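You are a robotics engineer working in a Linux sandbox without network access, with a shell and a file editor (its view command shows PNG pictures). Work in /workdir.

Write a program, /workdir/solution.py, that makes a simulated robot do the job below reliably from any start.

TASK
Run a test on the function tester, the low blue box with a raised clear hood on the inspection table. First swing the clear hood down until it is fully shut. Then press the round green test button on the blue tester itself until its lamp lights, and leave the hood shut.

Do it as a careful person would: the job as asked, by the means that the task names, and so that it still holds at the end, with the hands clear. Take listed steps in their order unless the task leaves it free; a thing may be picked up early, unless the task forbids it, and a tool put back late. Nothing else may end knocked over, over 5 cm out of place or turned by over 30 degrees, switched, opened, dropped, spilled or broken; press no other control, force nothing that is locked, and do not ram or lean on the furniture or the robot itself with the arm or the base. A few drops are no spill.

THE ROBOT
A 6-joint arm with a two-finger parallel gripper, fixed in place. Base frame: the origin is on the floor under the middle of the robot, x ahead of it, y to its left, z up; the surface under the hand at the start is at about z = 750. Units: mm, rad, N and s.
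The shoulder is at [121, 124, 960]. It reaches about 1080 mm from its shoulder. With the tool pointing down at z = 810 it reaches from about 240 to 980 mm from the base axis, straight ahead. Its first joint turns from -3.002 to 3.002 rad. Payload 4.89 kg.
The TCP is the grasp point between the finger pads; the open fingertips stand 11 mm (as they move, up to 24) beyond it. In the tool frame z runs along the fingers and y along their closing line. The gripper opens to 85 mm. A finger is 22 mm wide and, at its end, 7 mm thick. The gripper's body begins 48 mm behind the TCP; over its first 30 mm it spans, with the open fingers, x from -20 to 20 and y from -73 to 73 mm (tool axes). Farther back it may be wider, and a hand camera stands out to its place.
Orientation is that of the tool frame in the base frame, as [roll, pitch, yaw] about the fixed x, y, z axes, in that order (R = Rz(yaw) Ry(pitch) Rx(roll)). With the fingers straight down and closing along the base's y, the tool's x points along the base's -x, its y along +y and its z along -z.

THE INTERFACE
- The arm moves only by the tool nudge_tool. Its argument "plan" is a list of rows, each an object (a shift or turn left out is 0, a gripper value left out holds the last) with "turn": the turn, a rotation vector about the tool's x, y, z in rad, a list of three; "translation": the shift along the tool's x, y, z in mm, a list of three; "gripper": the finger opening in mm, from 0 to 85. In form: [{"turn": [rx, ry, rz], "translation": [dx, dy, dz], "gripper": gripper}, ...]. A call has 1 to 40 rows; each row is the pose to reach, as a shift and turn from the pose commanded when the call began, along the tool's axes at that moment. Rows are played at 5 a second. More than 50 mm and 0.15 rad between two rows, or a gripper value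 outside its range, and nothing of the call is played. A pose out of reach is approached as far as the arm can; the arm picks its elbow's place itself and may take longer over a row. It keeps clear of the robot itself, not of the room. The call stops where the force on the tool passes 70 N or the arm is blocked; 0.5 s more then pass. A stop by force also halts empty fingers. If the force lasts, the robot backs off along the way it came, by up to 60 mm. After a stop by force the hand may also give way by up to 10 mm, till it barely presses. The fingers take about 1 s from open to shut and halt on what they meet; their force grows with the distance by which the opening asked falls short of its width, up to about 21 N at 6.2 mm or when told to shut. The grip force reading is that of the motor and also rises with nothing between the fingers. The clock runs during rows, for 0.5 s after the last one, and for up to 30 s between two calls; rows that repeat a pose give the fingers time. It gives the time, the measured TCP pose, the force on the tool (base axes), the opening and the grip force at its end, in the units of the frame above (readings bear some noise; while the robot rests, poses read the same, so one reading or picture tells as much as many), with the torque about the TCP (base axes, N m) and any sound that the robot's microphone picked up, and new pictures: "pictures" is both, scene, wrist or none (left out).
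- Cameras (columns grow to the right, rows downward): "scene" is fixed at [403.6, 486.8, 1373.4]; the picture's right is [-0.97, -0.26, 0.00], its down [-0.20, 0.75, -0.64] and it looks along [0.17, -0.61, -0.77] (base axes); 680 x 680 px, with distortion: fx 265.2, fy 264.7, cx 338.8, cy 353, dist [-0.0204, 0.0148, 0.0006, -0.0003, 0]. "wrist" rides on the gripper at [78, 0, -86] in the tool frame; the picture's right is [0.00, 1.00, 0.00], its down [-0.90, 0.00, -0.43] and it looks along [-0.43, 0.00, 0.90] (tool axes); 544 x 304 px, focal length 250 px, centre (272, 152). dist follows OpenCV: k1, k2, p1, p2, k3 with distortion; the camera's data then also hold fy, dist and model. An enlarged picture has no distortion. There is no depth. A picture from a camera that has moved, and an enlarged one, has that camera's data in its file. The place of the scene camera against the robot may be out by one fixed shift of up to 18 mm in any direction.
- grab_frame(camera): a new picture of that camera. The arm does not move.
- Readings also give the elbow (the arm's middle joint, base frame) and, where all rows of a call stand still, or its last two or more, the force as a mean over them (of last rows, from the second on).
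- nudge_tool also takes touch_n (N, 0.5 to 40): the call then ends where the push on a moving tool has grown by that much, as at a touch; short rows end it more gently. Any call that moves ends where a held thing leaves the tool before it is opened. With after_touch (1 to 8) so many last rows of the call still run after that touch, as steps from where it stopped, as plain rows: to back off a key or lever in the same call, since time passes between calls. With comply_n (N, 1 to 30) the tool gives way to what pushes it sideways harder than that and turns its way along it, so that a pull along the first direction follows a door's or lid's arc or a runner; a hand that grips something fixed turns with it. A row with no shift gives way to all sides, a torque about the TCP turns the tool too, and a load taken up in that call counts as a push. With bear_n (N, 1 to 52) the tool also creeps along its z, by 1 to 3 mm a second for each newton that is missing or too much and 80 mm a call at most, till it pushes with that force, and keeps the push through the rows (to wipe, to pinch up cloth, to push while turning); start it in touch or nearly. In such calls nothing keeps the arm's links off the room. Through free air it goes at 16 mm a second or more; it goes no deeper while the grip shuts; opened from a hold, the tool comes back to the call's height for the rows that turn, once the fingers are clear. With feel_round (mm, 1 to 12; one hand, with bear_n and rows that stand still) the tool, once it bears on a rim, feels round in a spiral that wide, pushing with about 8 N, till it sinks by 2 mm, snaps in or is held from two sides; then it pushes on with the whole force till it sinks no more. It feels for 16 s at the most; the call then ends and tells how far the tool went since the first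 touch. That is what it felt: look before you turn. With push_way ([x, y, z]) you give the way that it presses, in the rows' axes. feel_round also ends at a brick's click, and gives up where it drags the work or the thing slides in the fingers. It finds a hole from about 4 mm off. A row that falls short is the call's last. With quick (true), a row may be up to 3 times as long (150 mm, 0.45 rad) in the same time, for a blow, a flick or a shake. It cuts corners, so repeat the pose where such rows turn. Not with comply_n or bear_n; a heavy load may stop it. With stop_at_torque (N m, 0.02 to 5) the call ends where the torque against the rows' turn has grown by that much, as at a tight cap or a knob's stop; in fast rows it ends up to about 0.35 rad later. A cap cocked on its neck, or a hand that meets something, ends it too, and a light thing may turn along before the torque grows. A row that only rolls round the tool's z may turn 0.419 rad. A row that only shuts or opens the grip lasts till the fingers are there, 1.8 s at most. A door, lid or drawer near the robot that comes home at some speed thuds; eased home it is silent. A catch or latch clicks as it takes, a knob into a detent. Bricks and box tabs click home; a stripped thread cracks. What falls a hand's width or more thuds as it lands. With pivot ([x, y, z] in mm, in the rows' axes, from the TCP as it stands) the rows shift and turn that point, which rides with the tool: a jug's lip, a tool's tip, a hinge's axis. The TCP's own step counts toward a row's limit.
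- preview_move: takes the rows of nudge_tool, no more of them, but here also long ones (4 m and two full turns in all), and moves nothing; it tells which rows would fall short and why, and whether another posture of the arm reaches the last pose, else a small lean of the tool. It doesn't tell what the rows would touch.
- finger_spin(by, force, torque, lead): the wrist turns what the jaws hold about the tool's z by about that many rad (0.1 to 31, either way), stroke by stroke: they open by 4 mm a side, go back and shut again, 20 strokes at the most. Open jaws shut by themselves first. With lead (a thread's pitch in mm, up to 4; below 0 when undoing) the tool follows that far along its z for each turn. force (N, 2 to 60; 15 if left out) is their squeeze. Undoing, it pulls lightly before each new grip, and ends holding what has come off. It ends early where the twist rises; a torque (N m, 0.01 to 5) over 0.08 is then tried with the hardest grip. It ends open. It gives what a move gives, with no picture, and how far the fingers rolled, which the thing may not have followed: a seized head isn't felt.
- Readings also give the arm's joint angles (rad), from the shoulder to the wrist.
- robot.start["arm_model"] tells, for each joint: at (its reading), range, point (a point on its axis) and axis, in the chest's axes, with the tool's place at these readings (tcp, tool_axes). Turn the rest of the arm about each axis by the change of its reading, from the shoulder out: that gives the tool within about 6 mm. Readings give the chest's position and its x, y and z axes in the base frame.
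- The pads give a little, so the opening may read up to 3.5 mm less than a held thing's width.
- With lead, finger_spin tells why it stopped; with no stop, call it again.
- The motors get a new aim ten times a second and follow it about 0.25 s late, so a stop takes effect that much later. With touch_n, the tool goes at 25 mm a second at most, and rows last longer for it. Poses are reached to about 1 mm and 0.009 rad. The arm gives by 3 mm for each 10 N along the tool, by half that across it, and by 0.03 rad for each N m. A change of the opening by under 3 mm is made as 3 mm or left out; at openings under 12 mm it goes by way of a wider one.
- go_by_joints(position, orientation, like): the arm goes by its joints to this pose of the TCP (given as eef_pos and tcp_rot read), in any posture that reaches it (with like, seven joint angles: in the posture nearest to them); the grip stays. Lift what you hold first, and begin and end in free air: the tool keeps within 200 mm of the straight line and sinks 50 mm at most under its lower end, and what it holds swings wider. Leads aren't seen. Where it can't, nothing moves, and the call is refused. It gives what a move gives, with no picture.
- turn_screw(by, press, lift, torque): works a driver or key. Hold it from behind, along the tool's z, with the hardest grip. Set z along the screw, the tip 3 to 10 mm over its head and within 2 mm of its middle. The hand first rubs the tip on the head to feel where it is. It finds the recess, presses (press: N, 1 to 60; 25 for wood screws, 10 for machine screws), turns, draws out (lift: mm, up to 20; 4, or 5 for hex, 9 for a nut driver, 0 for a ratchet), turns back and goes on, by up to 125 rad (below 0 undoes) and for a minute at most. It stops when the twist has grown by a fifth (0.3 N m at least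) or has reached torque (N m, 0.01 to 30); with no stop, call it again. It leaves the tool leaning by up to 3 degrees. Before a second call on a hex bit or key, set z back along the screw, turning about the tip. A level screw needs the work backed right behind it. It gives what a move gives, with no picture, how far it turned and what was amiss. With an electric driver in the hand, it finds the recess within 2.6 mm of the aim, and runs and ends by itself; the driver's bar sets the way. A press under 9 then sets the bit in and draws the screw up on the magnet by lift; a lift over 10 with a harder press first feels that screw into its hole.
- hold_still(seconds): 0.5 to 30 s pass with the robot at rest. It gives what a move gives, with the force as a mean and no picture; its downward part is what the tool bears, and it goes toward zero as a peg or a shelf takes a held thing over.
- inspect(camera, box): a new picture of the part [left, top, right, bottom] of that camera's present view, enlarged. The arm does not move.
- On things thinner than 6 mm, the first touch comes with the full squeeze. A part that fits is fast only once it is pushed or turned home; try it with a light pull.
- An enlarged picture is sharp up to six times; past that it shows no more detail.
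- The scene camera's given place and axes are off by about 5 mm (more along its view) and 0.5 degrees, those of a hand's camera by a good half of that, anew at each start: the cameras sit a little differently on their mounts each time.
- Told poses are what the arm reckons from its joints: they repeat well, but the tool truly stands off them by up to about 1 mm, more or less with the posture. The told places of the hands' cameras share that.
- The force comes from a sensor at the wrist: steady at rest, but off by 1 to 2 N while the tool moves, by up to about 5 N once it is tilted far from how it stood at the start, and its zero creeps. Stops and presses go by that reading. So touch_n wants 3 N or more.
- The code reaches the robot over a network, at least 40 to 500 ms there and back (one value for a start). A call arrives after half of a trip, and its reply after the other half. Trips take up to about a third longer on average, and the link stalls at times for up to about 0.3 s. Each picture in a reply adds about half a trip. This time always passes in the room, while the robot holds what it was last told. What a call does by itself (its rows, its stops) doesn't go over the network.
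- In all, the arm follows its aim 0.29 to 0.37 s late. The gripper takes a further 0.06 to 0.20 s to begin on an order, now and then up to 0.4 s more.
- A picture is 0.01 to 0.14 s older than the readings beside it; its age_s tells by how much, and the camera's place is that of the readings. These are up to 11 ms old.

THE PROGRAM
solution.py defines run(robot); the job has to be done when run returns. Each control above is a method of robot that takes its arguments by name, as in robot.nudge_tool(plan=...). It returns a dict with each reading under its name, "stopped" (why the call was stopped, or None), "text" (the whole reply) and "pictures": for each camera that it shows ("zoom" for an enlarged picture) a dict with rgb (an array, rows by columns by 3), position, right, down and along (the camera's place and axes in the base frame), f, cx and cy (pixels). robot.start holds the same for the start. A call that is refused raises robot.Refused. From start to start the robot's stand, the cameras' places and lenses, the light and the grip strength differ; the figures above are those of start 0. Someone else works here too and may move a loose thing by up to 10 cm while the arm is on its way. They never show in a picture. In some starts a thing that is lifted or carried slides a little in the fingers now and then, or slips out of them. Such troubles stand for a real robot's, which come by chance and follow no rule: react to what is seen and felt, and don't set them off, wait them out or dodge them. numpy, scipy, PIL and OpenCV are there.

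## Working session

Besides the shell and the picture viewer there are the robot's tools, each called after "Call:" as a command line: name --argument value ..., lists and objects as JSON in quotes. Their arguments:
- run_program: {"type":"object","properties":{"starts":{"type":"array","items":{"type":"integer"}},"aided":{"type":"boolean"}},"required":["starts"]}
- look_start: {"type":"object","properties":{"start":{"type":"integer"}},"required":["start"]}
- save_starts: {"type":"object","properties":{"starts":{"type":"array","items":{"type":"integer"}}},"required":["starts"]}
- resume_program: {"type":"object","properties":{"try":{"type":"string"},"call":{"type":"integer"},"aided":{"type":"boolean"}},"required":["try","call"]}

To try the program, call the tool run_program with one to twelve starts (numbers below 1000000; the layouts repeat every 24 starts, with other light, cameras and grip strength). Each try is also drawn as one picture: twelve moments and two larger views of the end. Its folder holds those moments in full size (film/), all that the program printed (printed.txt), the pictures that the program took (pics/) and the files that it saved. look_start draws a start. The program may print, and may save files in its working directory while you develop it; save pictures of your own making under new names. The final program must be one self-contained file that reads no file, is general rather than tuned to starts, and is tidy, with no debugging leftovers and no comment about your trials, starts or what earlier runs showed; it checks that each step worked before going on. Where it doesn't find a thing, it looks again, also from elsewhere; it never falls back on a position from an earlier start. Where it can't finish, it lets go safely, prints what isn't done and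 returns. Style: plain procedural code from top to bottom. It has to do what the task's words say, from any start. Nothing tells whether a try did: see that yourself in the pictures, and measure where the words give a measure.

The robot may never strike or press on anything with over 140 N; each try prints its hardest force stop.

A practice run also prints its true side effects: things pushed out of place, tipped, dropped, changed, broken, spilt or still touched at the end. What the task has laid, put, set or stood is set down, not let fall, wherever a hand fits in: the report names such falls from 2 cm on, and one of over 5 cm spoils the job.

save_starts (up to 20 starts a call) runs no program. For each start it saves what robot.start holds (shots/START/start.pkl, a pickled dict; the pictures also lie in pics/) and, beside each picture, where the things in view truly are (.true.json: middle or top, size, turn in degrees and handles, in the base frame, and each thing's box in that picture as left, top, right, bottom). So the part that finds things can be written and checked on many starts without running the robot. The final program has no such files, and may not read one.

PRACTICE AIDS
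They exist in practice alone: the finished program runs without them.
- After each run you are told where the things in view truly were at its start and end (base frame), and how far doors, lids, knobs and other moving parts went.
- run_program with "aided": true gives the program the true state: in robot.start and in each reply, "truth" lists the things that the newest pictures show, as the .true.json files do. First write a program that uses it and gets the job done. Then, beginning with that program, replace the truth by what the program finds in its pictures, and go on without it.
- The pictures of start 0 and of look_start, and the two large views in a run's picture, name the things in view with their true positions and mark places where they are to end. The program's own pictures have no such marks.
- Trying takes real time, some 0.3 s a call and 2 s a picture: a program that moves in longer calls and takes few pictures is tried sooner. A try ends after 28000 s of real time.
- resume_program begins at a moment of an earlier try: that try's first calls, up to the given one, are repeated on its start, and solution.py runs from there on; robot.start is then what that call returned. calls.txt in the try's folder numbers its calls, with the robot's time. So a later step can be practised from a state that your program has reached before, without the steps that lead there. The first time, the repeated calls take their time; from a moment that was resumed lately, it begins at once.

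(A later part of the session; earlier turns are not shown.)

Call:
run_program --starts '[1]' --aided true

```text
start 1: the program ran to its end; ended at 23 s after 14 calls; force stops 0; side effects: none; picture: runs/002_start1/film.png
truly, at the start (base frame, mm): tester hood middle [665.0, 503.0, 844.0], turned to 92.0 degrees (shut 0.0, open 92.0); test button middle [682.0, 315.0, 794.0], slid to -0.0 (shut 0.0, open 3.0); plug-in relay middle [452.0, 545.0, 759.0], turned -25.0 degrees; calibration plate middle [367.0, 644.0, 757.0], turned -41.0 degrees; plug-in relay middle [593.0, 452.0, 803.0], turned 45.0 degrees; power board middle [599.0, 432.0, 813.0], turned 45.0 degrees
truly, at the end (base frame, mm): tester hood middle [665.0, 503.0, 844.0], turned to 92.0 degrees (shut 0.0, open 92.0); test button middle [682.0, 315.0, 794.0], slid to -0.0 (shut 0.0, open 3.0); power board middle [599.0, 432.0, 813.0], turned 45.0 degrees; plug-in relay middle [593.0, 452.0, 803.0], turned 45.0 degrees; sensor board strip middle [1022.0, 362.0, 951.0], turned -45.0 degrees; plug-in relay middle [452.0, 545.0, 759.0], turned -25.0 degrees; sliding clamp rail middle [1095.0, 216.0, 953.0], slid to -0.0 (shut 0.0, open 14.0)
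truly, parts that move: tester hood turns from 0 (shut) to 92 (open) degrees: 92 at the start, 92 to 92 on the way, 92 at the end; test button slides from 0 (shut) to 3 (open) mm: -0 at the start, -0 to -0 on the way, -0 at the end; tool drawer slides from 0 (shut) to 380 (open) mm: 0 at the start, 0 to 0 on the way, 0 at the end; sliding clamp rail slides from 0 (shut) to 14 (open) mm: -0 at the start, -0 to -0 on the way, -0 at the end
407,  0.4259]), 'along': array([ 0.2977, -0.3046, -0.9047]), 'f': 379.6, 'cx': 272.0, 'cy': 200.6, 'age_s': 0.028} (304, 544, 3)
time_s: 15.7
eef_pos: [715.3, 469.1, 961.2]
tcp_rot: [-3.141, 0.002, 2.353]
force: [0.5, 0.4, 0.1]
mean force: [0.7, 0.69, 0.27]
wrist_torque: [-0.02, 0.06, 0.02]
grip_width: 85.1
grip_force: 0.0
joint angles: [0.454, 0.803, 0.0, 0.901, 1.705, 1.573, 1.243]
elbow: [332.0, 140.8, 1255.0]
joints allow a turn about the tool's z of: [1.745, -4.189]
chest position: [0.0, -0.2, 959.8]
chest axes: [[1.0, 0.0, 0.0], [0.0, 1.0, 0.0], [0.0, 0.0, 1.0]] 
 want [715.85281374 469.         961.        ]
1.52 times; it has an f, cx and cy of its own {'position': array([ 661.5,  524.2, 1048. ]), 'right': array([7.097e-01, 7.045e-01, 6.000e-04]), 'down': array([ 0.6352, -0.6402,  0.4321]), 'along': array([ 0.3048, -0.3063, -0.9019]), 'f': 379.6, 'cx': 272.0, 'cy': 200.6, 'age_s': 0.033} (304, 544, 3)
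time_s: 18.4
eef_pos: [703.2, 540.7, 961.0]
tcp_rot: [-3.141, 0.0, 2.361]
force: [0.2, -0.1, 0.0]
mean force: [0.23, 0.37, 0.22]
wrist_torque: [0.01, 0.02, -0.02]
grip_width: 85.1
grip_force: 0.1
joint angles: [0.539, 0.918, 0.0, 0.689, 1.609, 1.571, 1.319]
elbow: [346.1, 178.9, 1218.2]
joints allow a turn about the tool's z of: [1.745, -4.363]
chest position: [0.0, -0.2, 959.8]
chest axes: [[1.0, 0.0, 0.0], [0.0, 1.0, 0.0], [0.0, 0.0, 1.0]] 
 want [703.12489168 541.12489168 961.        ]
1.52 times; it has an f, cx and cy of its own {'position': array([ 649. ,  595.7, 1048.1]), 'right': array([7.039e-01, 7.103e-01, 3.000e-04]), 'down': array([ 0.6407, -0.6352,  0.4313]), 'along': array([ 0.3065, -0.3035, -0.9022]), 'f': 379.6, 'cx': 272.0, 'cy': 200.6, 'age_s': 0.027} (304, 544, 3)
time_s: 21.8
eef_pos: [682.0, 315.4, 910.7]
tcp_rot: [3.138, -0.002, 2.354]
force: [0.1, 0.5, 0.1]
mean force: [0.06, -0.08, -0.04]
wrist_torque: [-0.07, 0.01, -0.01]
grip_width: 85.1
grip_force: 0.0
joint angles: [0.274, 0.567, 0.0, 1.44, 2.009, 1.567, 1.063]
elbow: [277.9, 69.0, 1317.9]
joints allow a turn about the tool's z of: [1.92, -4.014]
chest position: [0.0, -0.2, 959.8]
chest axes: [[1.0, 0.0, 0.0], [0.0, 1.0, 0.0], [0.0, 0.0, 1.0]] 
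 want [681.91168825 314.8507217  911.        ]
1.52 times; it has an f, cx and cy of its own {'position': array([628.5, 370.6, 997.8]), 'right': array([0.7091, 0.7051, 0.0032]), 'down': array([ 0.6358, -0.6414,  0.4293]), 'along': array([ 0.3046, -0.3024, -0.9032]), 'f': 379.6, 'cx': 272.0, 'cy': 200.6, 'age_s': 0.033} (304, 544, 3)
```

```bash
cd /workdir && ls runs/002_start1 runs/002_start1/pics; cat runs/002_start1/calls.txt; python3 -c "
import pickle
from PIL import Image
v=pickle.load(open('runs/002_start1/views.pkl','rb'))
print(v[0].keys())
im=Image.new('RGB',(544*4,304*4))
for i,r in enumerate(v):
    p=r['pictures'].get('wrist') or r['pictures']['zoom']
    im.paste(Image.fromarray(p['rgb']),(544*(i%4),304*(i//4)))
im.save('my/v.png')
"
```

```text
runs/002_start1:
calls.txt
film
film.png
pics
printed.txt
solution.py
views.pkl

runs/002_start1/pics:
000_scene.json
000_scene.png
000_wrist.json
000_wrist.png
001_scene.json
001_scene.png
001_wrist.json
001_wrist.png
002_zoom.json
002_zoom.png
003_scene.json
003_scene.png
003_wrist.json
003_wrist.png
004_zoom.json
004_zoom.png
005_scene.json
005_scene.png
005_wrist.json
005_wrist.png
006_zoom.json
006_zoom.png
007_scene.json
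007_scene.png
007_wrist.json
007_wrist.png
008_zoom.json
008_zoom.png
009_scene.json
009_scene.png
009_wrist.json
009_wrist.png
010_zoom.json
010_zoom.png
011_scene.json
011_scene.png
011_wrist.json
011_wrist.png
012_zoom.json
012_zoom.png
013_scene.json
013_scene.png
013_wrist.json
013_wrist.png
014_zoom.json
014_zoom.png
1 2.8 s nudge_tool
2 3.4 s inspect
3 5.5 s nudge_tool
4 6.1 s inspect
5 8.4 s nudge_tool
6 8.9 s inspect
7 13.2 s nudge_tool
8 13.8 s inspect
9 15.7 s nudge_tool
10 16.3 s inspect
11 18.4 s nudge_tool
12 19.0 s inspect
13 21.8 s nudge_tool
14 22.4 s inspect
dict_keys(['stopped', 'text', 'time_s', 'eef_pos', 'tcp_rot', 'force', 'mean force', 'wrist_torque', 'grip_width', 'grip_force', 'joint angles', 'elbow', "joints allow a turn about the tool's z of", 'chest position', 'chest axes', 'truth', 'pictures'])
```

View /workdir/my/v.png

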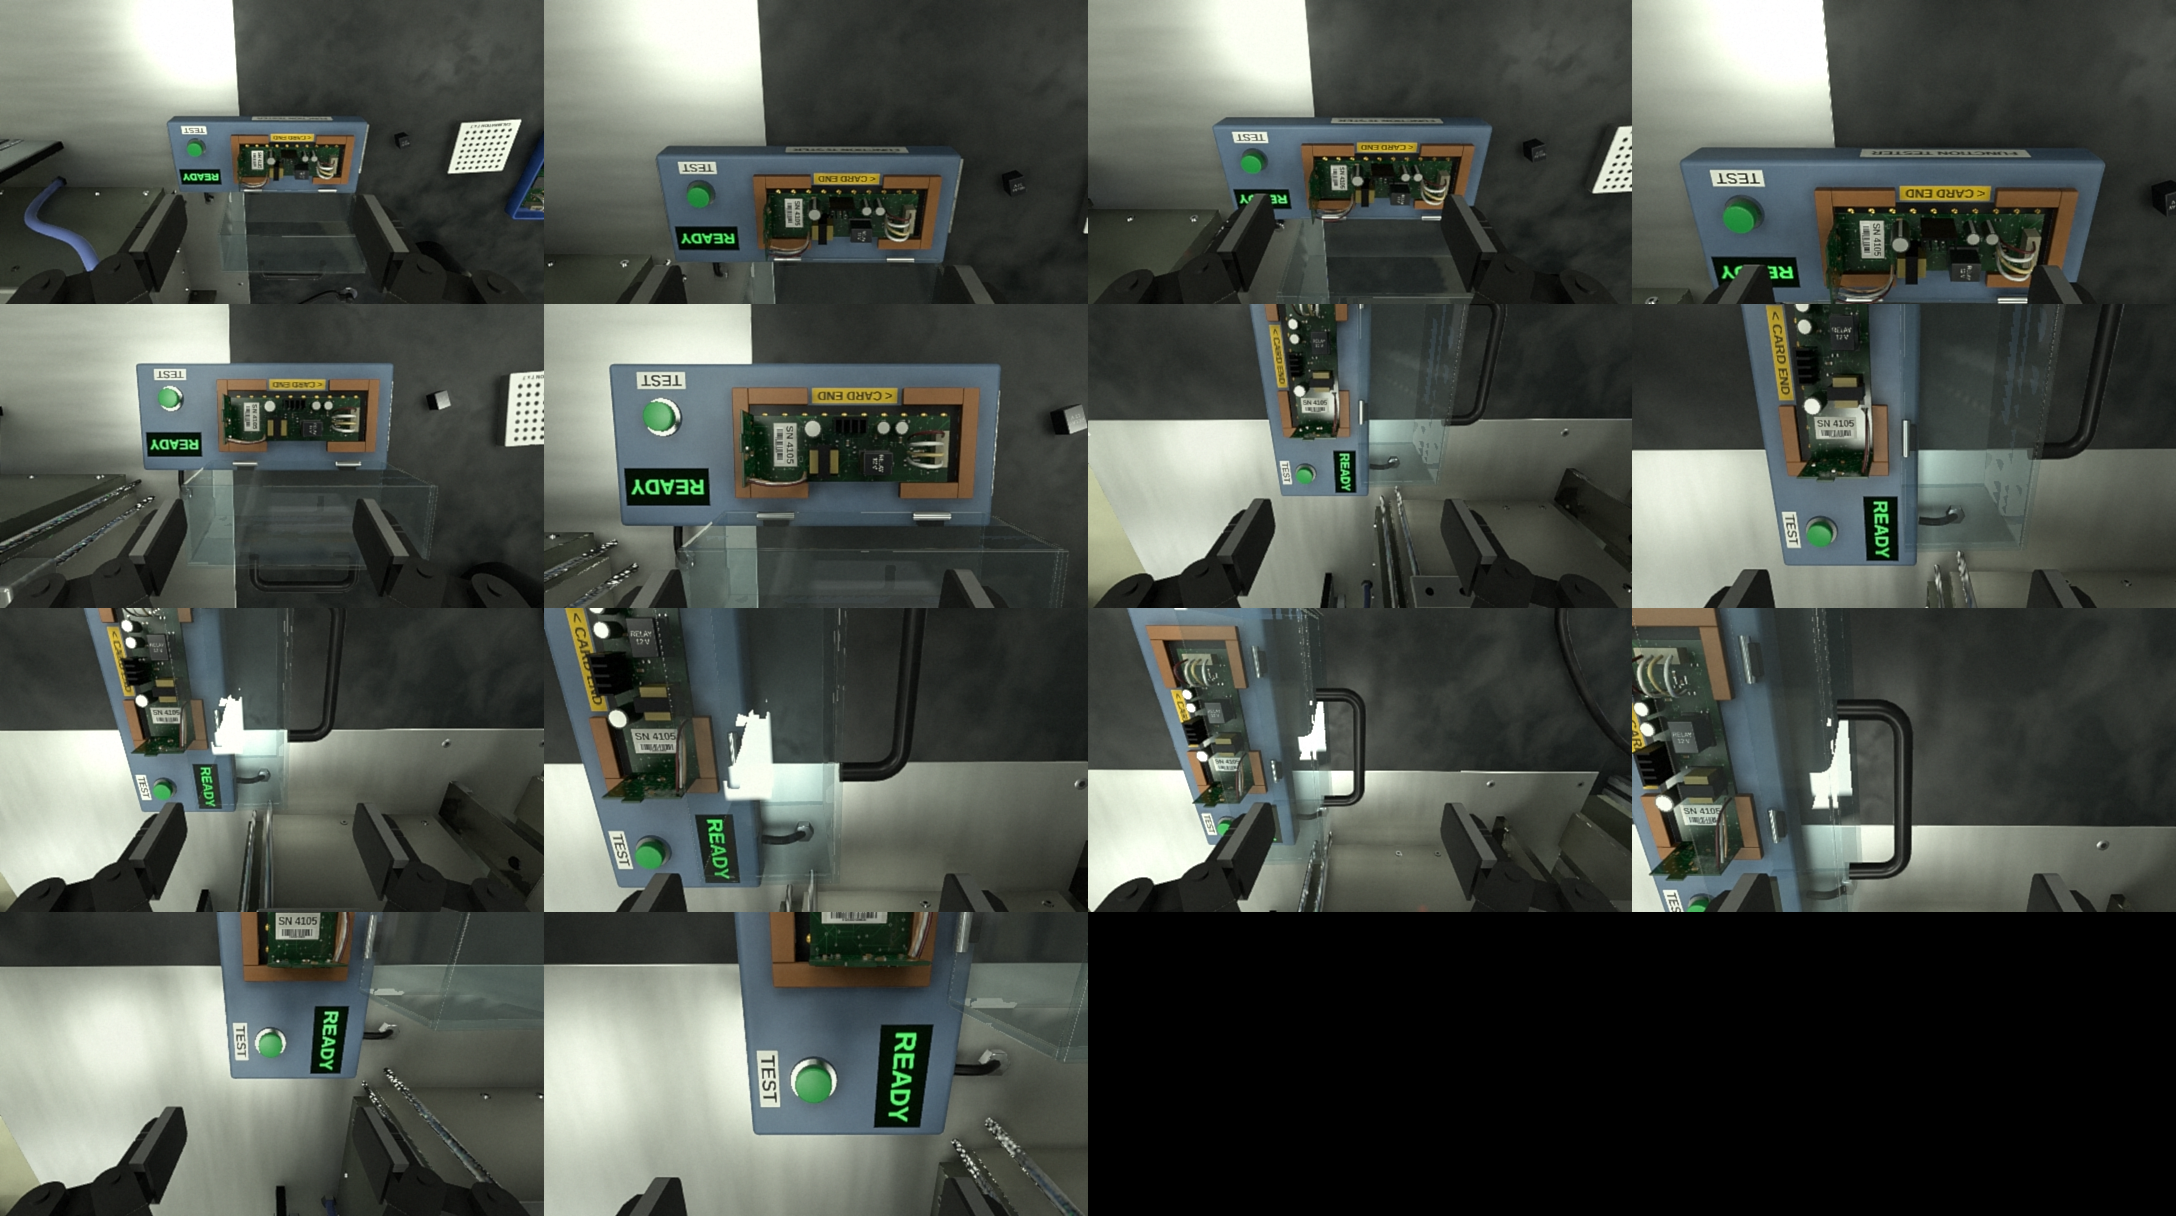

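View /workdir/runs/002_start1/film.png

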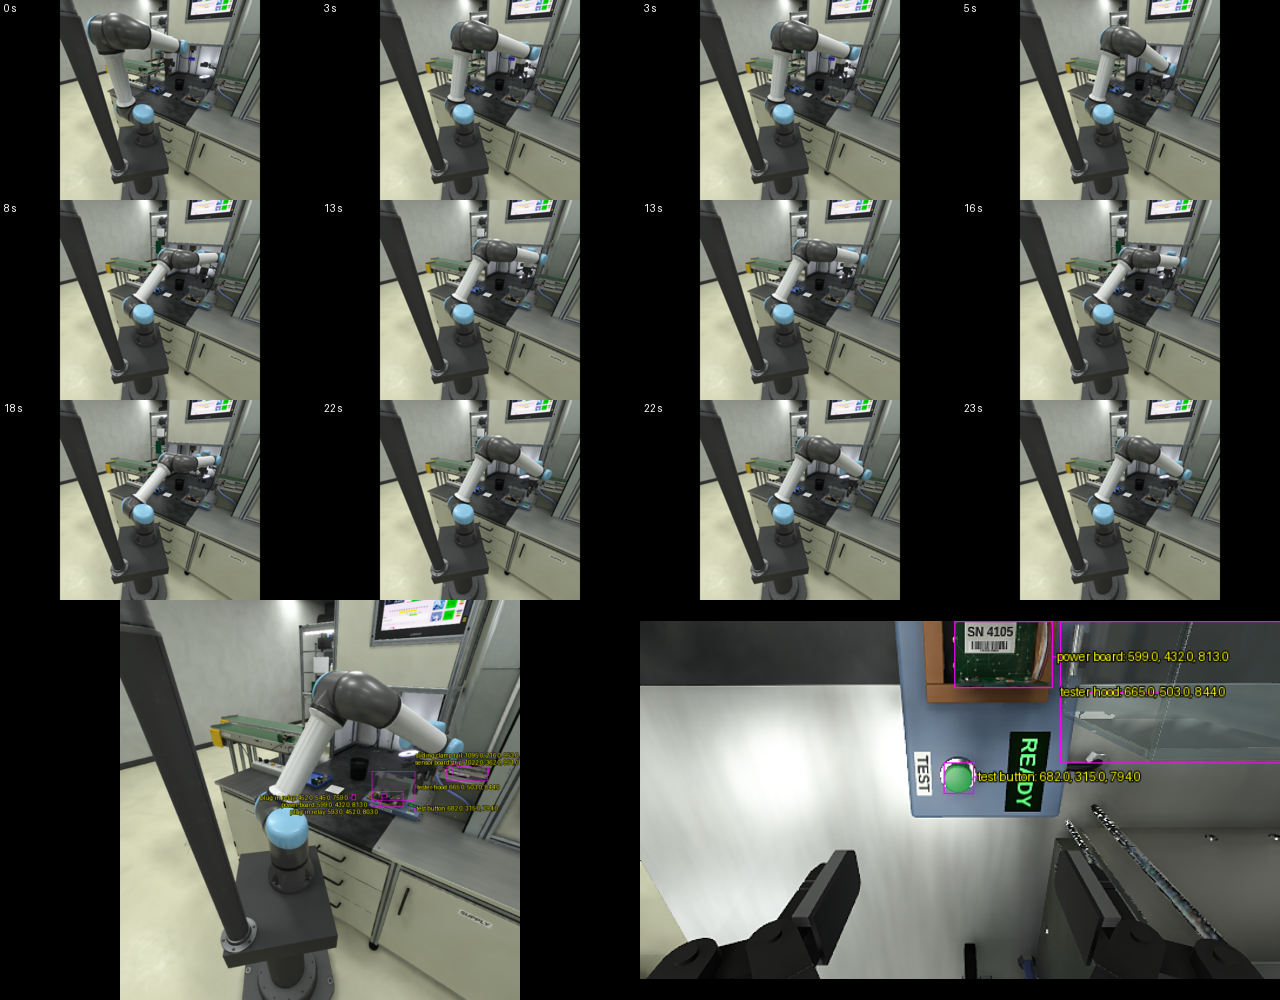

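```bash
cd /workdir && cat > geo.py <<'EOF'
import numpy as np, pickle, cv2
def project(c,P):
    d=np.asarray(P,float)-c['position']
    x=d@c['right'];y=d@c['down'];z=d@c['along']
    x=x/z;y=y/z
    if 'dist' in c and c['dist'] is not None:
        k1,k2,p1,p2,k3=c['dist'];r2=x*x+y*y;g=1+k1*r2+k2*r2**2+k3*r2**3
        x,y=x*g+2*p1*x*y+p2*(r2+2*x*x),y*g+p1*(r2+2*y*y)+2*p2*x*y
    return np.stack([c['f']*x+c['cx'],c.get('fy',c['f'])*y+c['cy']],-1)
def ray(c,px):
    d=c['along']+c['right']*(px[0]-c['cx'])/c['f']+c['down']*(px[1]-c['cy'])/c['f']
    return d/np.linalg.norm(d)
def tri(obs):
    A=np.zeros((3,3));b=np.zeros(3)
    for c,px in obs:
        d=ray(c,px);M=np.eye(3)-np.outer(d,d);A+=M;b+=M@c['position']
    return np.linalg.solve(A,b)
s=np.sqrt(.5)
U=np.array([-s,s,0]);W=np.array([s,s,0]);Z=np.array([0,0,1.])
def ortho(c,piv,z,ur=(-200,130),wr=(-140,40),k=4):
    uu,ww=np.meshgrid(np.arange(ur[0],ur[1],1/k),np.arange(wr[0],wr[1],1/k))
    P=np.array([piv[0],piv[1],z])+uu[...,None]*U+ww[...,None]*W
    m=(project(c,P)-.5).astype(np.float32)
    im=cv2.remap(c['rgb'],m[...,0],m[...,1],cv2.INTER_CUBIC)
    for a in range(ur[0],ur[1],10):
        cv2.line(im,((a-ur[0])*k,0),((a-ur[0])*k,8),(255,0,0),1)
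        if a%20==0: cv2.putText(im,str(a),((a-ur[0])*k-10,22),0,.4,(255,0,0),1)
        for b in range(wr[0],wr[1],10):
            cv2.circle(im,((a-ur[0])*k,(b-wr[0])*k),1,(255,0,0),-1)
    for b in range(wr[0],wr[1],20): cv2.putText(im,str(b),(0,(b-wr[0])*k+4),0,.4,(255,0,0),1)
    return im
EOF
python3 -c "
from geo import *
from PIL import Image
v=pickle.load(open('runs/002_start1/views.pkl','rb'))
print(v[0]['truth'])
cs=[r['pictures'].get('wrist') or r['pictures']['zoom'] for r in v]
piv=[631.2,468.9,791]
Image.fromarray(np.vstack([ortho(cs[5],piv,786),ortho(cs[3],piv,786)])).save('my/o.png')
"
```

```text
[{'name': 'tester hood', 'centre': [665.0, 503.0, 844.0], 'handles': [[703.0, 541.0, 872.0]], 'moves': 'turns', 'axis': [-0.71, 0.71, 0.0], 'pivot': [631.0, 469.0, 791.0], 'now': 92.0, 'shut_open': [0.0, 92.0]}, {'name': 'test button', 'centre': [682.0, 315.0, 794.0], 'handles': [[682.0, 315.0, 798.0]], 'moves': 'slides', 'axis': [0.0, 0.0, -1.0], 'now': -0.0, 'shut_open': [0.0, 3.0]}, {'name': 'power board', 'centre': [599.0, 432.0, 813.0], 'size': [50.0, 150.0, 55.0], 'yaw': 45.0, 'tilt': 0, 'foot_top_z': [786.0, 841.0]}, {'name': 'plug-in relay', 'centre': [593.0, 452.0, 803.0], 'size': [16.0, 21.0, 19.0], 'yaw': 45.0, 'tilt': 0, 'foot_top_z': [794.0, 813.0]}, {'name': 'plug-in relay', 'centre': [452.0, 545.0, 759.0], 'size': [16.0, 21.0, 19.0], 'yaw': -25.0, 'tilt': 0, 'foot_top_z': [750.0, 769.0]}]
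```

View /workdir/my/o.png

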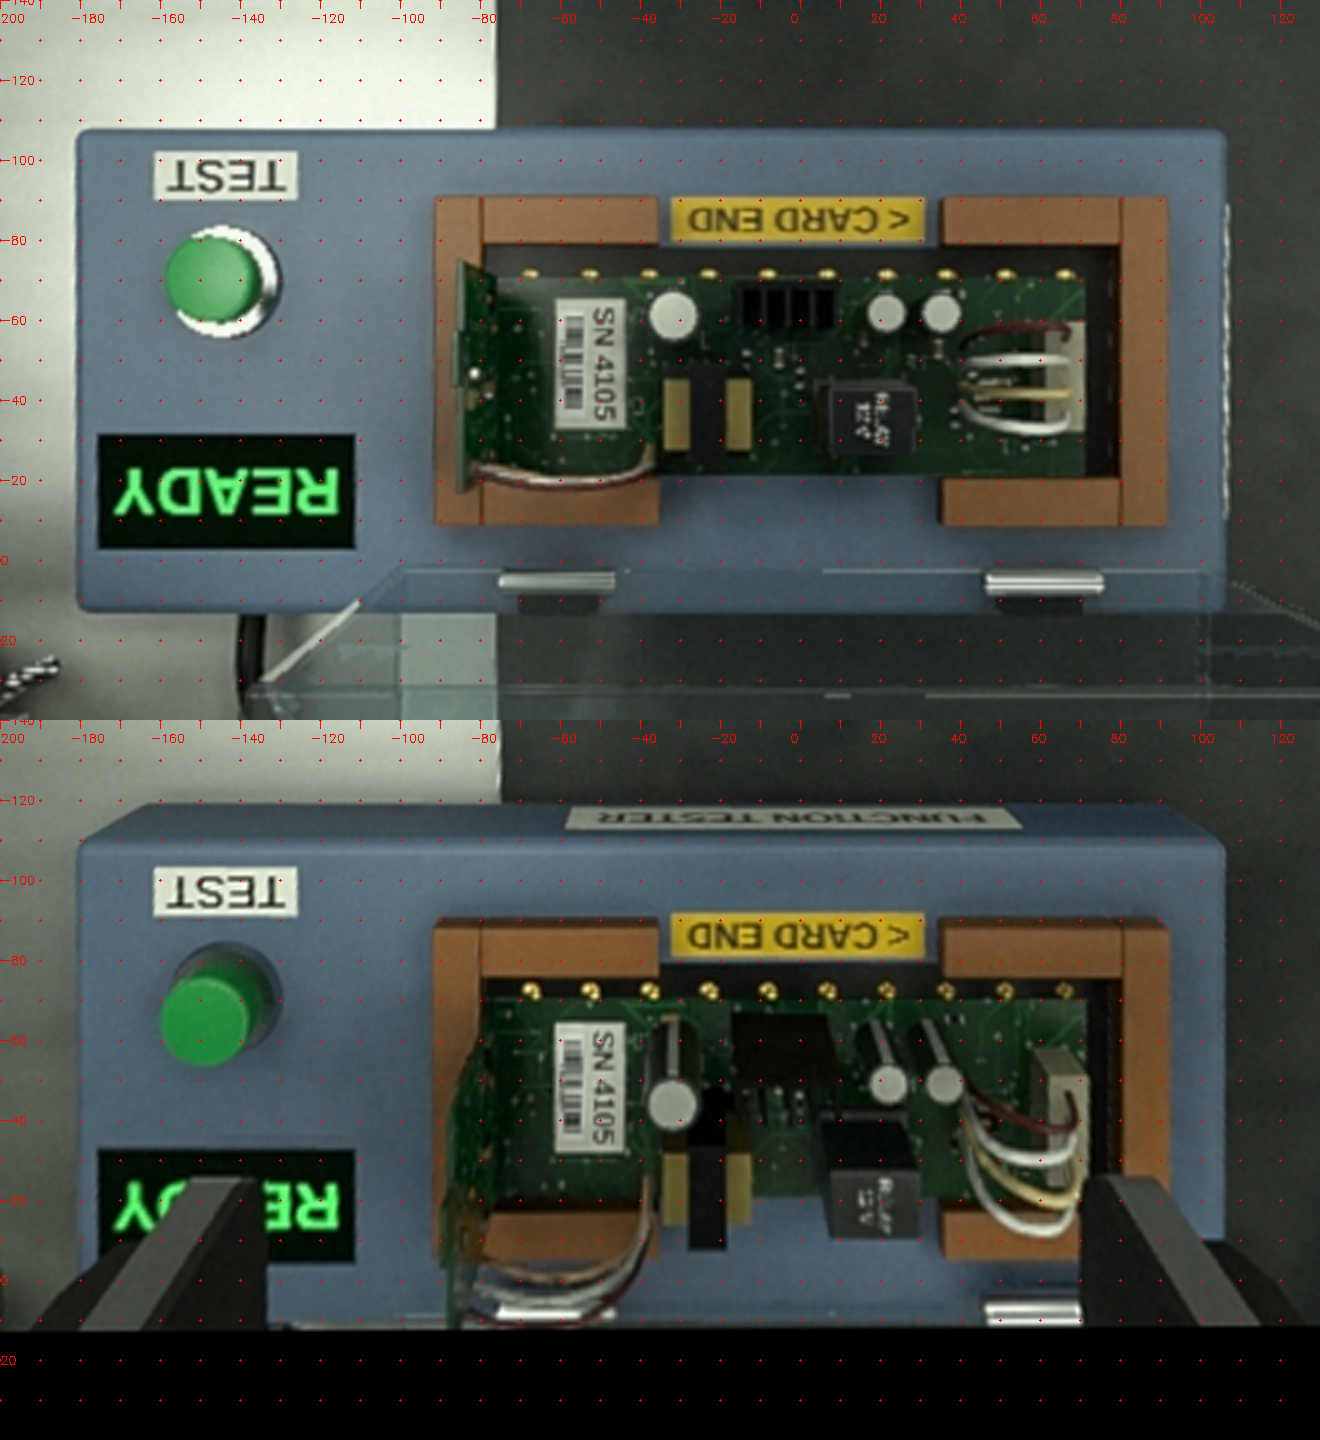

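```bash
cd /workdir && python3 -c "
from geo import *
from PIL import Image
v=pickle.load(open('runs/002_start1/views.pkl','rb'))
cs=[r['pictures'].get('wrist') or r['pictures']['zoom'] for r in v]
piv=np.array([631.2,468.9,791])
def T(u,w,z,a=92):
    a=np.radians(a); return piv+u*U+(w*np.cos(a)+z*np.sin(a))*W+(-w*np.sin(a)+z*np.cos(a))*Z
ims=[]
for i in (0,4,7,11):
    c=cs[i]; im=cv2.resize(np.clip((c['rgb']/255.)**.6*255,0,255).astype(np.uint8),None,fx=2,fy=2,interpolation=cv2.INTER_CUBIC)
    for u in (-100,100):
        for w in (0,-104):
            for z in (-5,68):
                cv2.circle(im,tuple((project(c,T(u,w,z))*2).astype(int)),3,(255,0,0),1)
    for u in (-45,0,45):
        for z in (68,99): cv2.circle(im,tuple((project(c,T(u,-84.5,z))*2).astype(int)),3,(255,255,0),1)
    ims.append(im)
Image.fromarray(np.vstack([np.hstack(ims[:2]),np.hstack(ims[2:])])).save('my/o.png')
"
```

```text
(no output)
```

View /workdir/my/o.png

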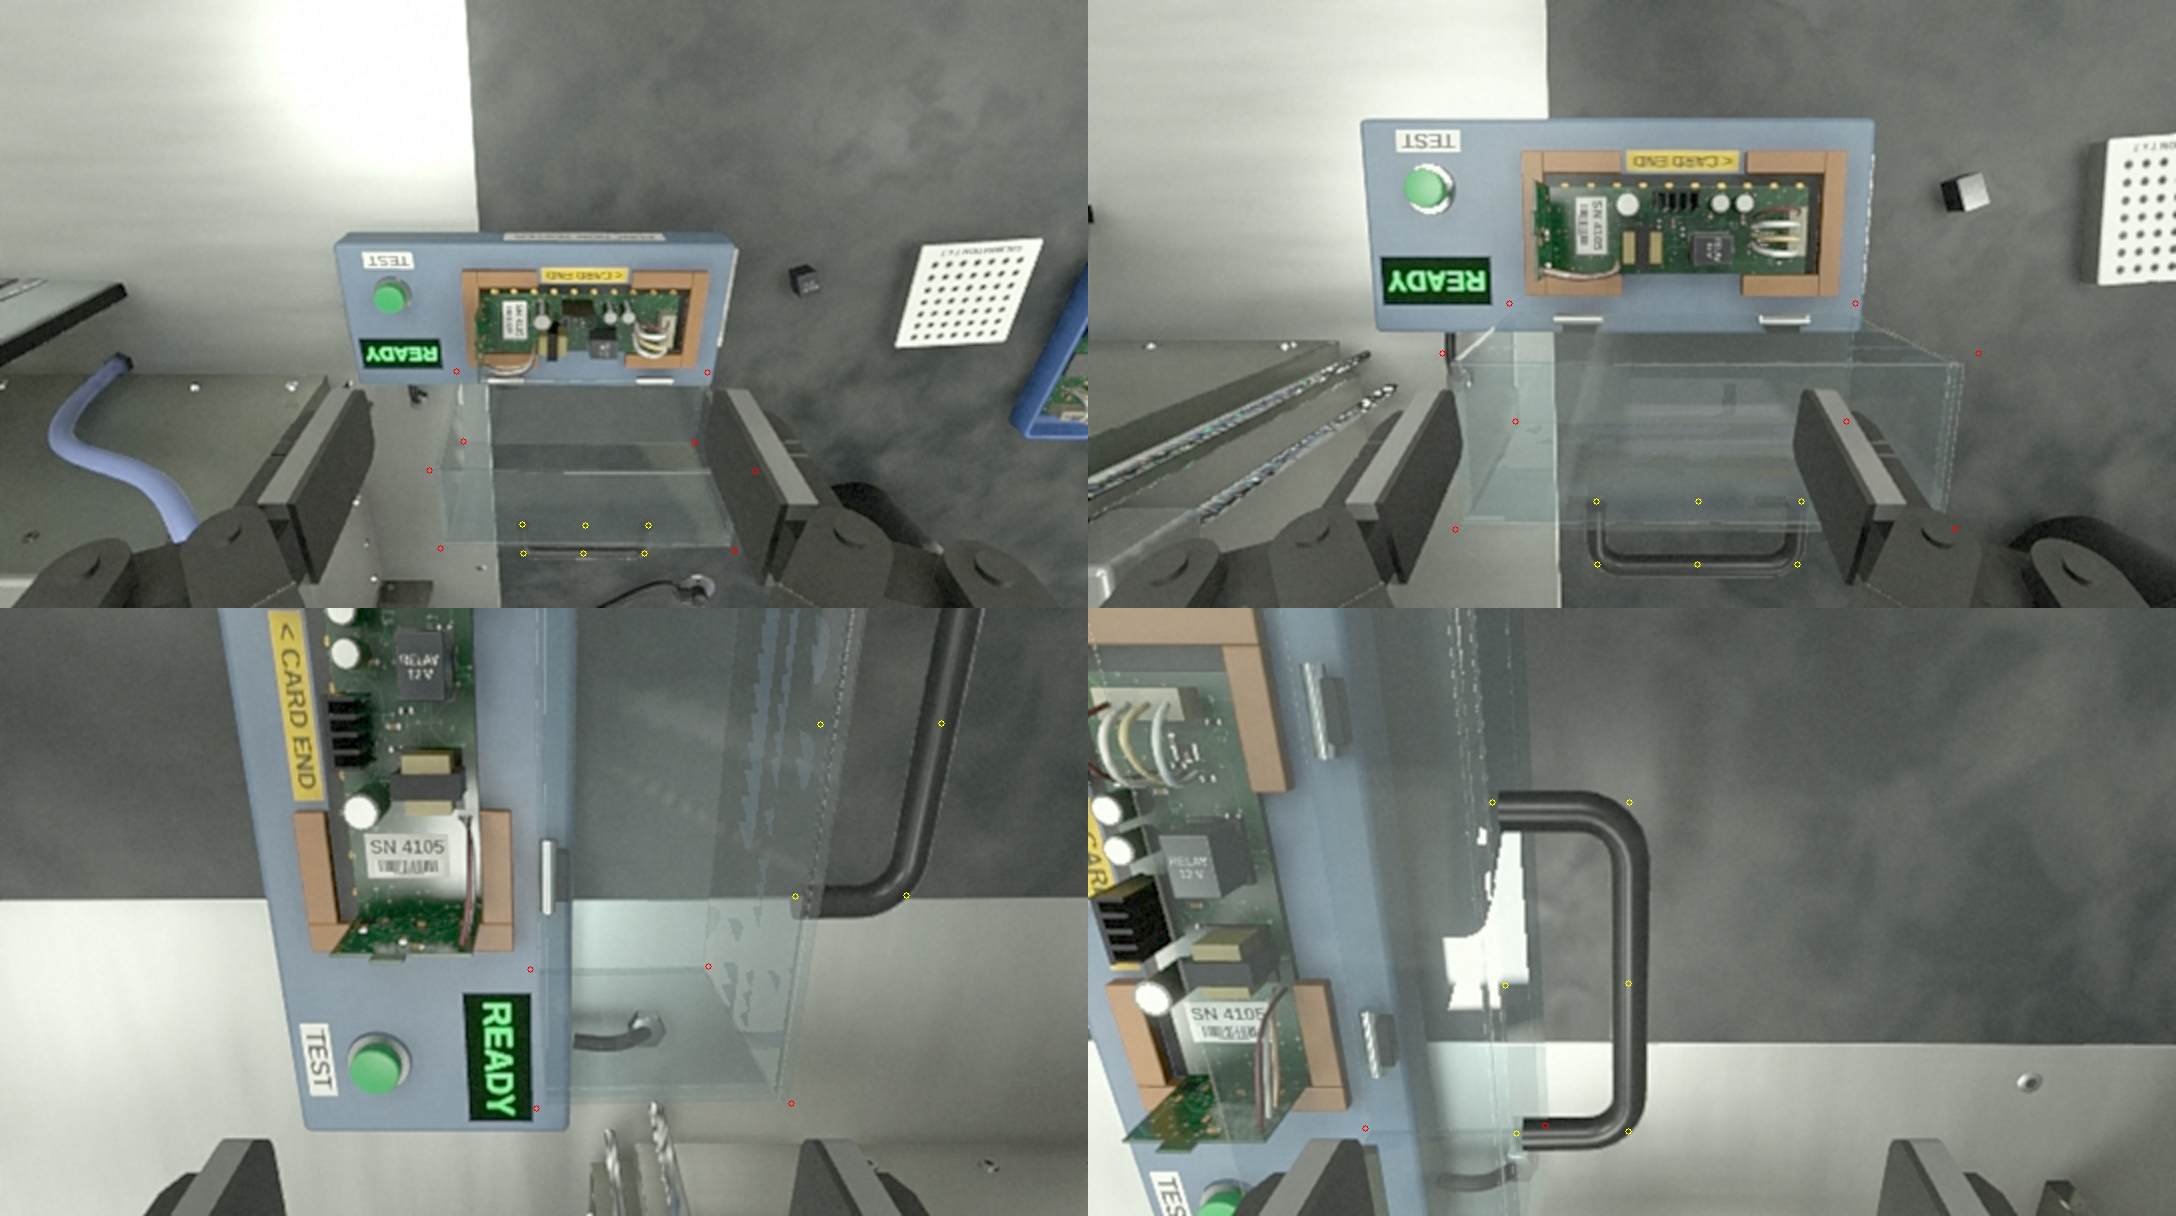

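```bash
cd /workdir && cat > solution.py <<'EOF'
import numpy as np, pickle
from scipy.spatial.transform import Rotation as Rot
OUT = []
def pose(r):
    return np.array(r["eef_pos"], float), Rot.from_euler("xyz", r["tcp_rot"]).as_matrix()

def move(robot, r, p, R, pictures=None, step=35, grip=None, hold=2, **kw):
    p0, R0 = pose(r)
    d = R0.T @ (p - p0); rv = Rot.from_matrix(R0.T @ R).as_rotvec()
    n = int(max(1, np.ceil(np.linalg.norm(d) / step), np.ceil(np.linalg.norm(rv) / 0.12)))
    plan = [{"translation": list(d * k / n), "turn": list(rv * k / n)} for k in range(1, n + 1)]
    if grip is not None:
        for row in plan: row["gripper"] = grip
    plan += plan[-1:] * hold
    if pictures: kw["pictures"] = pictures
    r = robot.nudge_tool(plan=plan, **kw)
    OUT.append(dict(r))
    print(len(OUT), "want", p.round(1), " | ".join(l for l in r["text"].split("\n") if not l.startswith(("chest", "joint", "elbow"))), r["stopped"], [(t["name"], t["now"]) for t in r.get("truth", []) if "test" in t["name"]])
    return r

def down(x, tilt=0):
    z = np.array([0, 0, -1.0]); R = np.column_stack([x, np.cross(z, x), z])
    return R @ Rot.from_rotvec([0, tilt, 0]).as_matrix()

def run(robot):
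    r = robot.start
    T = {t["name"]: t for t in r["truth"]}
    piv = np.array(T["tester hood"]["pivot"]); u = np.array(T["tester hood"]["axis"]); u /= np.linalg.norm(u)
    z = np.array([0, 0, 1.0]); w = np.cross(u, z)
    P = lambda a, b, c: piv + a * u + b * w + c * z
    def H(a):
        a = np.radians(a); return P(0, -84.5 * np.cos(a) + 99.5 * np.sin(a), 84.5 * np.sin(a) + 99.5 * np.cos(a))
    R = down(u)
    r = move(robot, r, P(-40, -30, 220), down(-w, 0.2), pictures="wrist")
    r = move(robot, r, P(-90, -20, 250), R, pictures="wrist")
    r = move(robot, r, H(92) + 90 * z, R, pictures="wrist", grip=28)
    r = move(robot, r, H(92) + 12 * z, R, pictures="both", touch_n=6, step=5)
    r = move(robot, r, H(92) + 12 * z, R, pictures="wrist", grip=0, hold=4)
    for a in list(range(82, 0, -10)) + [0, -1, -2]:
        r = move(robot, r, H(a) + 12 * z, R, pictures="wrist", step=6)
    r = move(robot, r, H(0) + 12 * z, R, pictures="both", grip=30, hold=4)
    r = move(robot, r, H(0) + 90 * z, R, pictures="wrist")
    r = move(robot, r, P(-90, -20, 250), R, pictures="wrist", grip=85)
    r = move(robot, r, P(-40, -100, 220), down(-w), pictures="wrist")
    B = P(-145, -72.8, 7)
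    R = down(-w)
    r = move(robot, r, B + 150 * z, R, pictures="wrist", grip=0)
    r = move(robot, r, B + 45 * z, R, pictures="both", touch_n=6, step=5)
    for h in (28, 26, 24, 22, 21, 20, 19, 18):
        r = move(robot, r, B + h * z, R, pictures="wrist", touch_n=15, step=2)
    r = move(robot, r, B + 45 * z, R, pictures="both")
    r = move(robot, r, B + 150 * z, R, pictures="wrist")
    r = move(robot, r, B + 150 * z, R, pictures="wrist", hold=20, grip=85)
    r = move(robot, r, B + 150 * z, R, pictures="wrist", hold=35, grip=85)
    pickle.dump(OUT, open("views.pkl", "wb"))
EOF
```

```text
(no output)
```

Call:
run_program --starts '[0]' --aided true

```text
start 0: the program ran to its end; ended at 87 s after 35 calls; force stops 0; side effects: none; picture: runs/003_start0/film.png
truly, at the start (base frame, mm): tester hood middle [665.0, 432.0, 844.0], turned to 92.0 degrees (shut 0.0, open 92.0); test button middle [682.0, 244.0, 794.0], slid to -0.0 (shut 0.0, open 3.0); back belt switch middle [946.0, -100.0, 1140.0], turned to 0.0 degrees (shut -50.0, open 50.0); belt speed dial middle [946.0, -100.0, 1000.0], turned to 0.0 degrees (shut -90.0, open 90.0); main switch middle [954.0, -106.0, 1265.0], turned to 90.0 degrees (shut 0.0, open 90.0)
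truly, at the end (base frame, mm): tester hood middle [593.0, 360.0, 837.0], turned to -0.0 degrees (shut 0.0, open 92.0); test button middle [682.0, 244.0, 794.0], slid to -0.0 (shut 0.0, open 3.0); power board middle [599.0, 361.0, 813.0], turned 45.0 degrees; plug-in relay middle [593.0, 381.0, 803.0], turned 45.0 degrees; sensor board strip middle [1022.0, 292.0, 951.0], turned -45.0 degrees; plug-in relay middle [452.0, 474.0, 759.0], turned -25.0 degrees; sliding clamp rail middle [1095.0, 145.0, 953.0], slid to -0.0 (shut 0.0, open 14.0)
truly, parts that move: tester hood turns from 0 (shut) to 92 (open) degrees: 92 at the start, -0 to 92 on the way, -0 at the end; test button slides from 0 (shut) to 3 (open) mm: -0 at the start, -0 to 3 on the way, -0 at the end; back belt switch turns from -50 (shut) to 50 (open) degrees: 0 at the start, 0 to 0 on the way, 0 at the end; belt speed dial turns from -90 (shut) to 90 (open) degrees: 0 at the start, 0 to 0 on the way, 0 at the end; main switch turns from 0 (shut) to 90 (open) degrees: 90 at the start, 90 to 90 on the way, 90 at the end; sliding clamp rail slides from 0 (shut) to 14 (open) mm: -0 at the start, -0 to -0 on the way, -0 at the end
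0.78, 1.28] | wrist_torque: [0.02, 0.01, 0.01] | grip_width: 0.0 | grip_force: 10.4 | heard: click None [('tester hood', -0.0), ('test button', 2.0)]
28 want [682.1 244.  819. ] time_s: 65.6 | eef_pos: [682.4, 243.5, 819.5] | tcp_rot: [3.14, -0.009, -2.356] | force: [-1.1, -0.2, 3.4] | mean force: [-1.24, -0.07, 3.42] | wrist_torque: [0.09, 0.07, 0.02] | grip_width: 0.0 | grip_force: 11.1 None [('tester hood', -0.0), ('test button', 3.0)]
29 want [682.1 244.  818. ] time_s: 67.0 | eef_pos: [682.2, 243.4, 819.4] | tcp_rot: [-3.14, 0.004, -2.356] | force: [-1.3, -2.5, 6.8] | mean force: [-1.43, -2.35, 6.86] | wrist_torque: [-0.05, 0.01, 0.03] | grip_width: 0.0 | grip_force: 10.8 None [('tester hood', -0.0), ('test button', 3.0)]
30 want [682.1 244.  817. ] time_s: 68.7 | eef_pos: [682.2, 243.4, 819.3] | tcp_rot: [-3.138, 0.004, -2.356] | force: [-2.0, -4.7, 11.1] | mean force: [-2.13, -4.69, 11.04] | wrist_torque: [-0.07, 0.01, 0.01] | grip_width: 0.0 | grip_force: 11.4 None [('tester hood', -0.0), ('test button', 3.0)]
31 want [682.1 244.  816. ] time_s: 70.3 | eef_pos: [682.3, 243.6, 819.1] | tcp_rot: [-3.138, -0.003, -2.358] | force: [-4.0, -4.2, 17.8] | mean force: [-4.0, -4.24, 17.68] | wrist_torque: [-0.11, 0.0, 0.04] | grip_width: 0.0 | grip_force: 11.2 None [('tester hood', -0.0), ('test button', 3.0)]
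32 want [682.1 244.  843. ] time_s: 71.7 | eef_pos: [680.7, 245.9, 835.3] | tcp_rot: [3.138, 0.0, -2.349] | force: [0.7, -0.2, -0.5] | mean force: [-0.05, -0.16, -0.72] | wrist_torque: [0.04, 0.1, 0.0] | grip_width: 0.0 | grip_force: 16.9 None [('tester hood', -0.0), ('test button', -0.0)]
33 want [682.1 244.  948. ] time_s: 73.8 | eef_pos: [682.8, 243.6, 947.8] | tcp_rot: [3.138, 0.0, -2.358] | force: [-0.3, 0.9, -1.4] | mean force: [-0.36, 0.49, -0.89] | wrist_torque: [-0.12, -0.03, 0.0] | grip_width: 0.0 | grip_force: 16.7 None [('tester hood', -0.0), ('test button', -0.0)]
34 want [682.1 244.  948. ] time_s: 78.8 | eef_pos: [682.2, 244.4, 947.7] | tcp_rot: [3.138, 0.0, -2.358] | force: [0.1, 0.4, -1.2] | mean force: [0.23, 0.4, -0.98] | wrist_torque: [-0.05, 0.02, -0.01] | grip_width: 85.1 | grip_force: 0.1 None [('tester hood', -0.0), ('test button', -0.0)]
35 want [682.1 244.  948. ] time_s: 86.8 | eef_pos: [681.8, 243.3, 947.7] | tcp_rot: [-3.136, -0.003, -2.358] | force: [0.4, 0.0, -0.4] | mean force: [0.52, 0.08, -0.72] | wrist_torque: [0.01, 0.07, -0.01] | grip_width: 85.1 | grip_force: 0.0 None [('tester hood', -0.0), ('test button', -0.0)]
```

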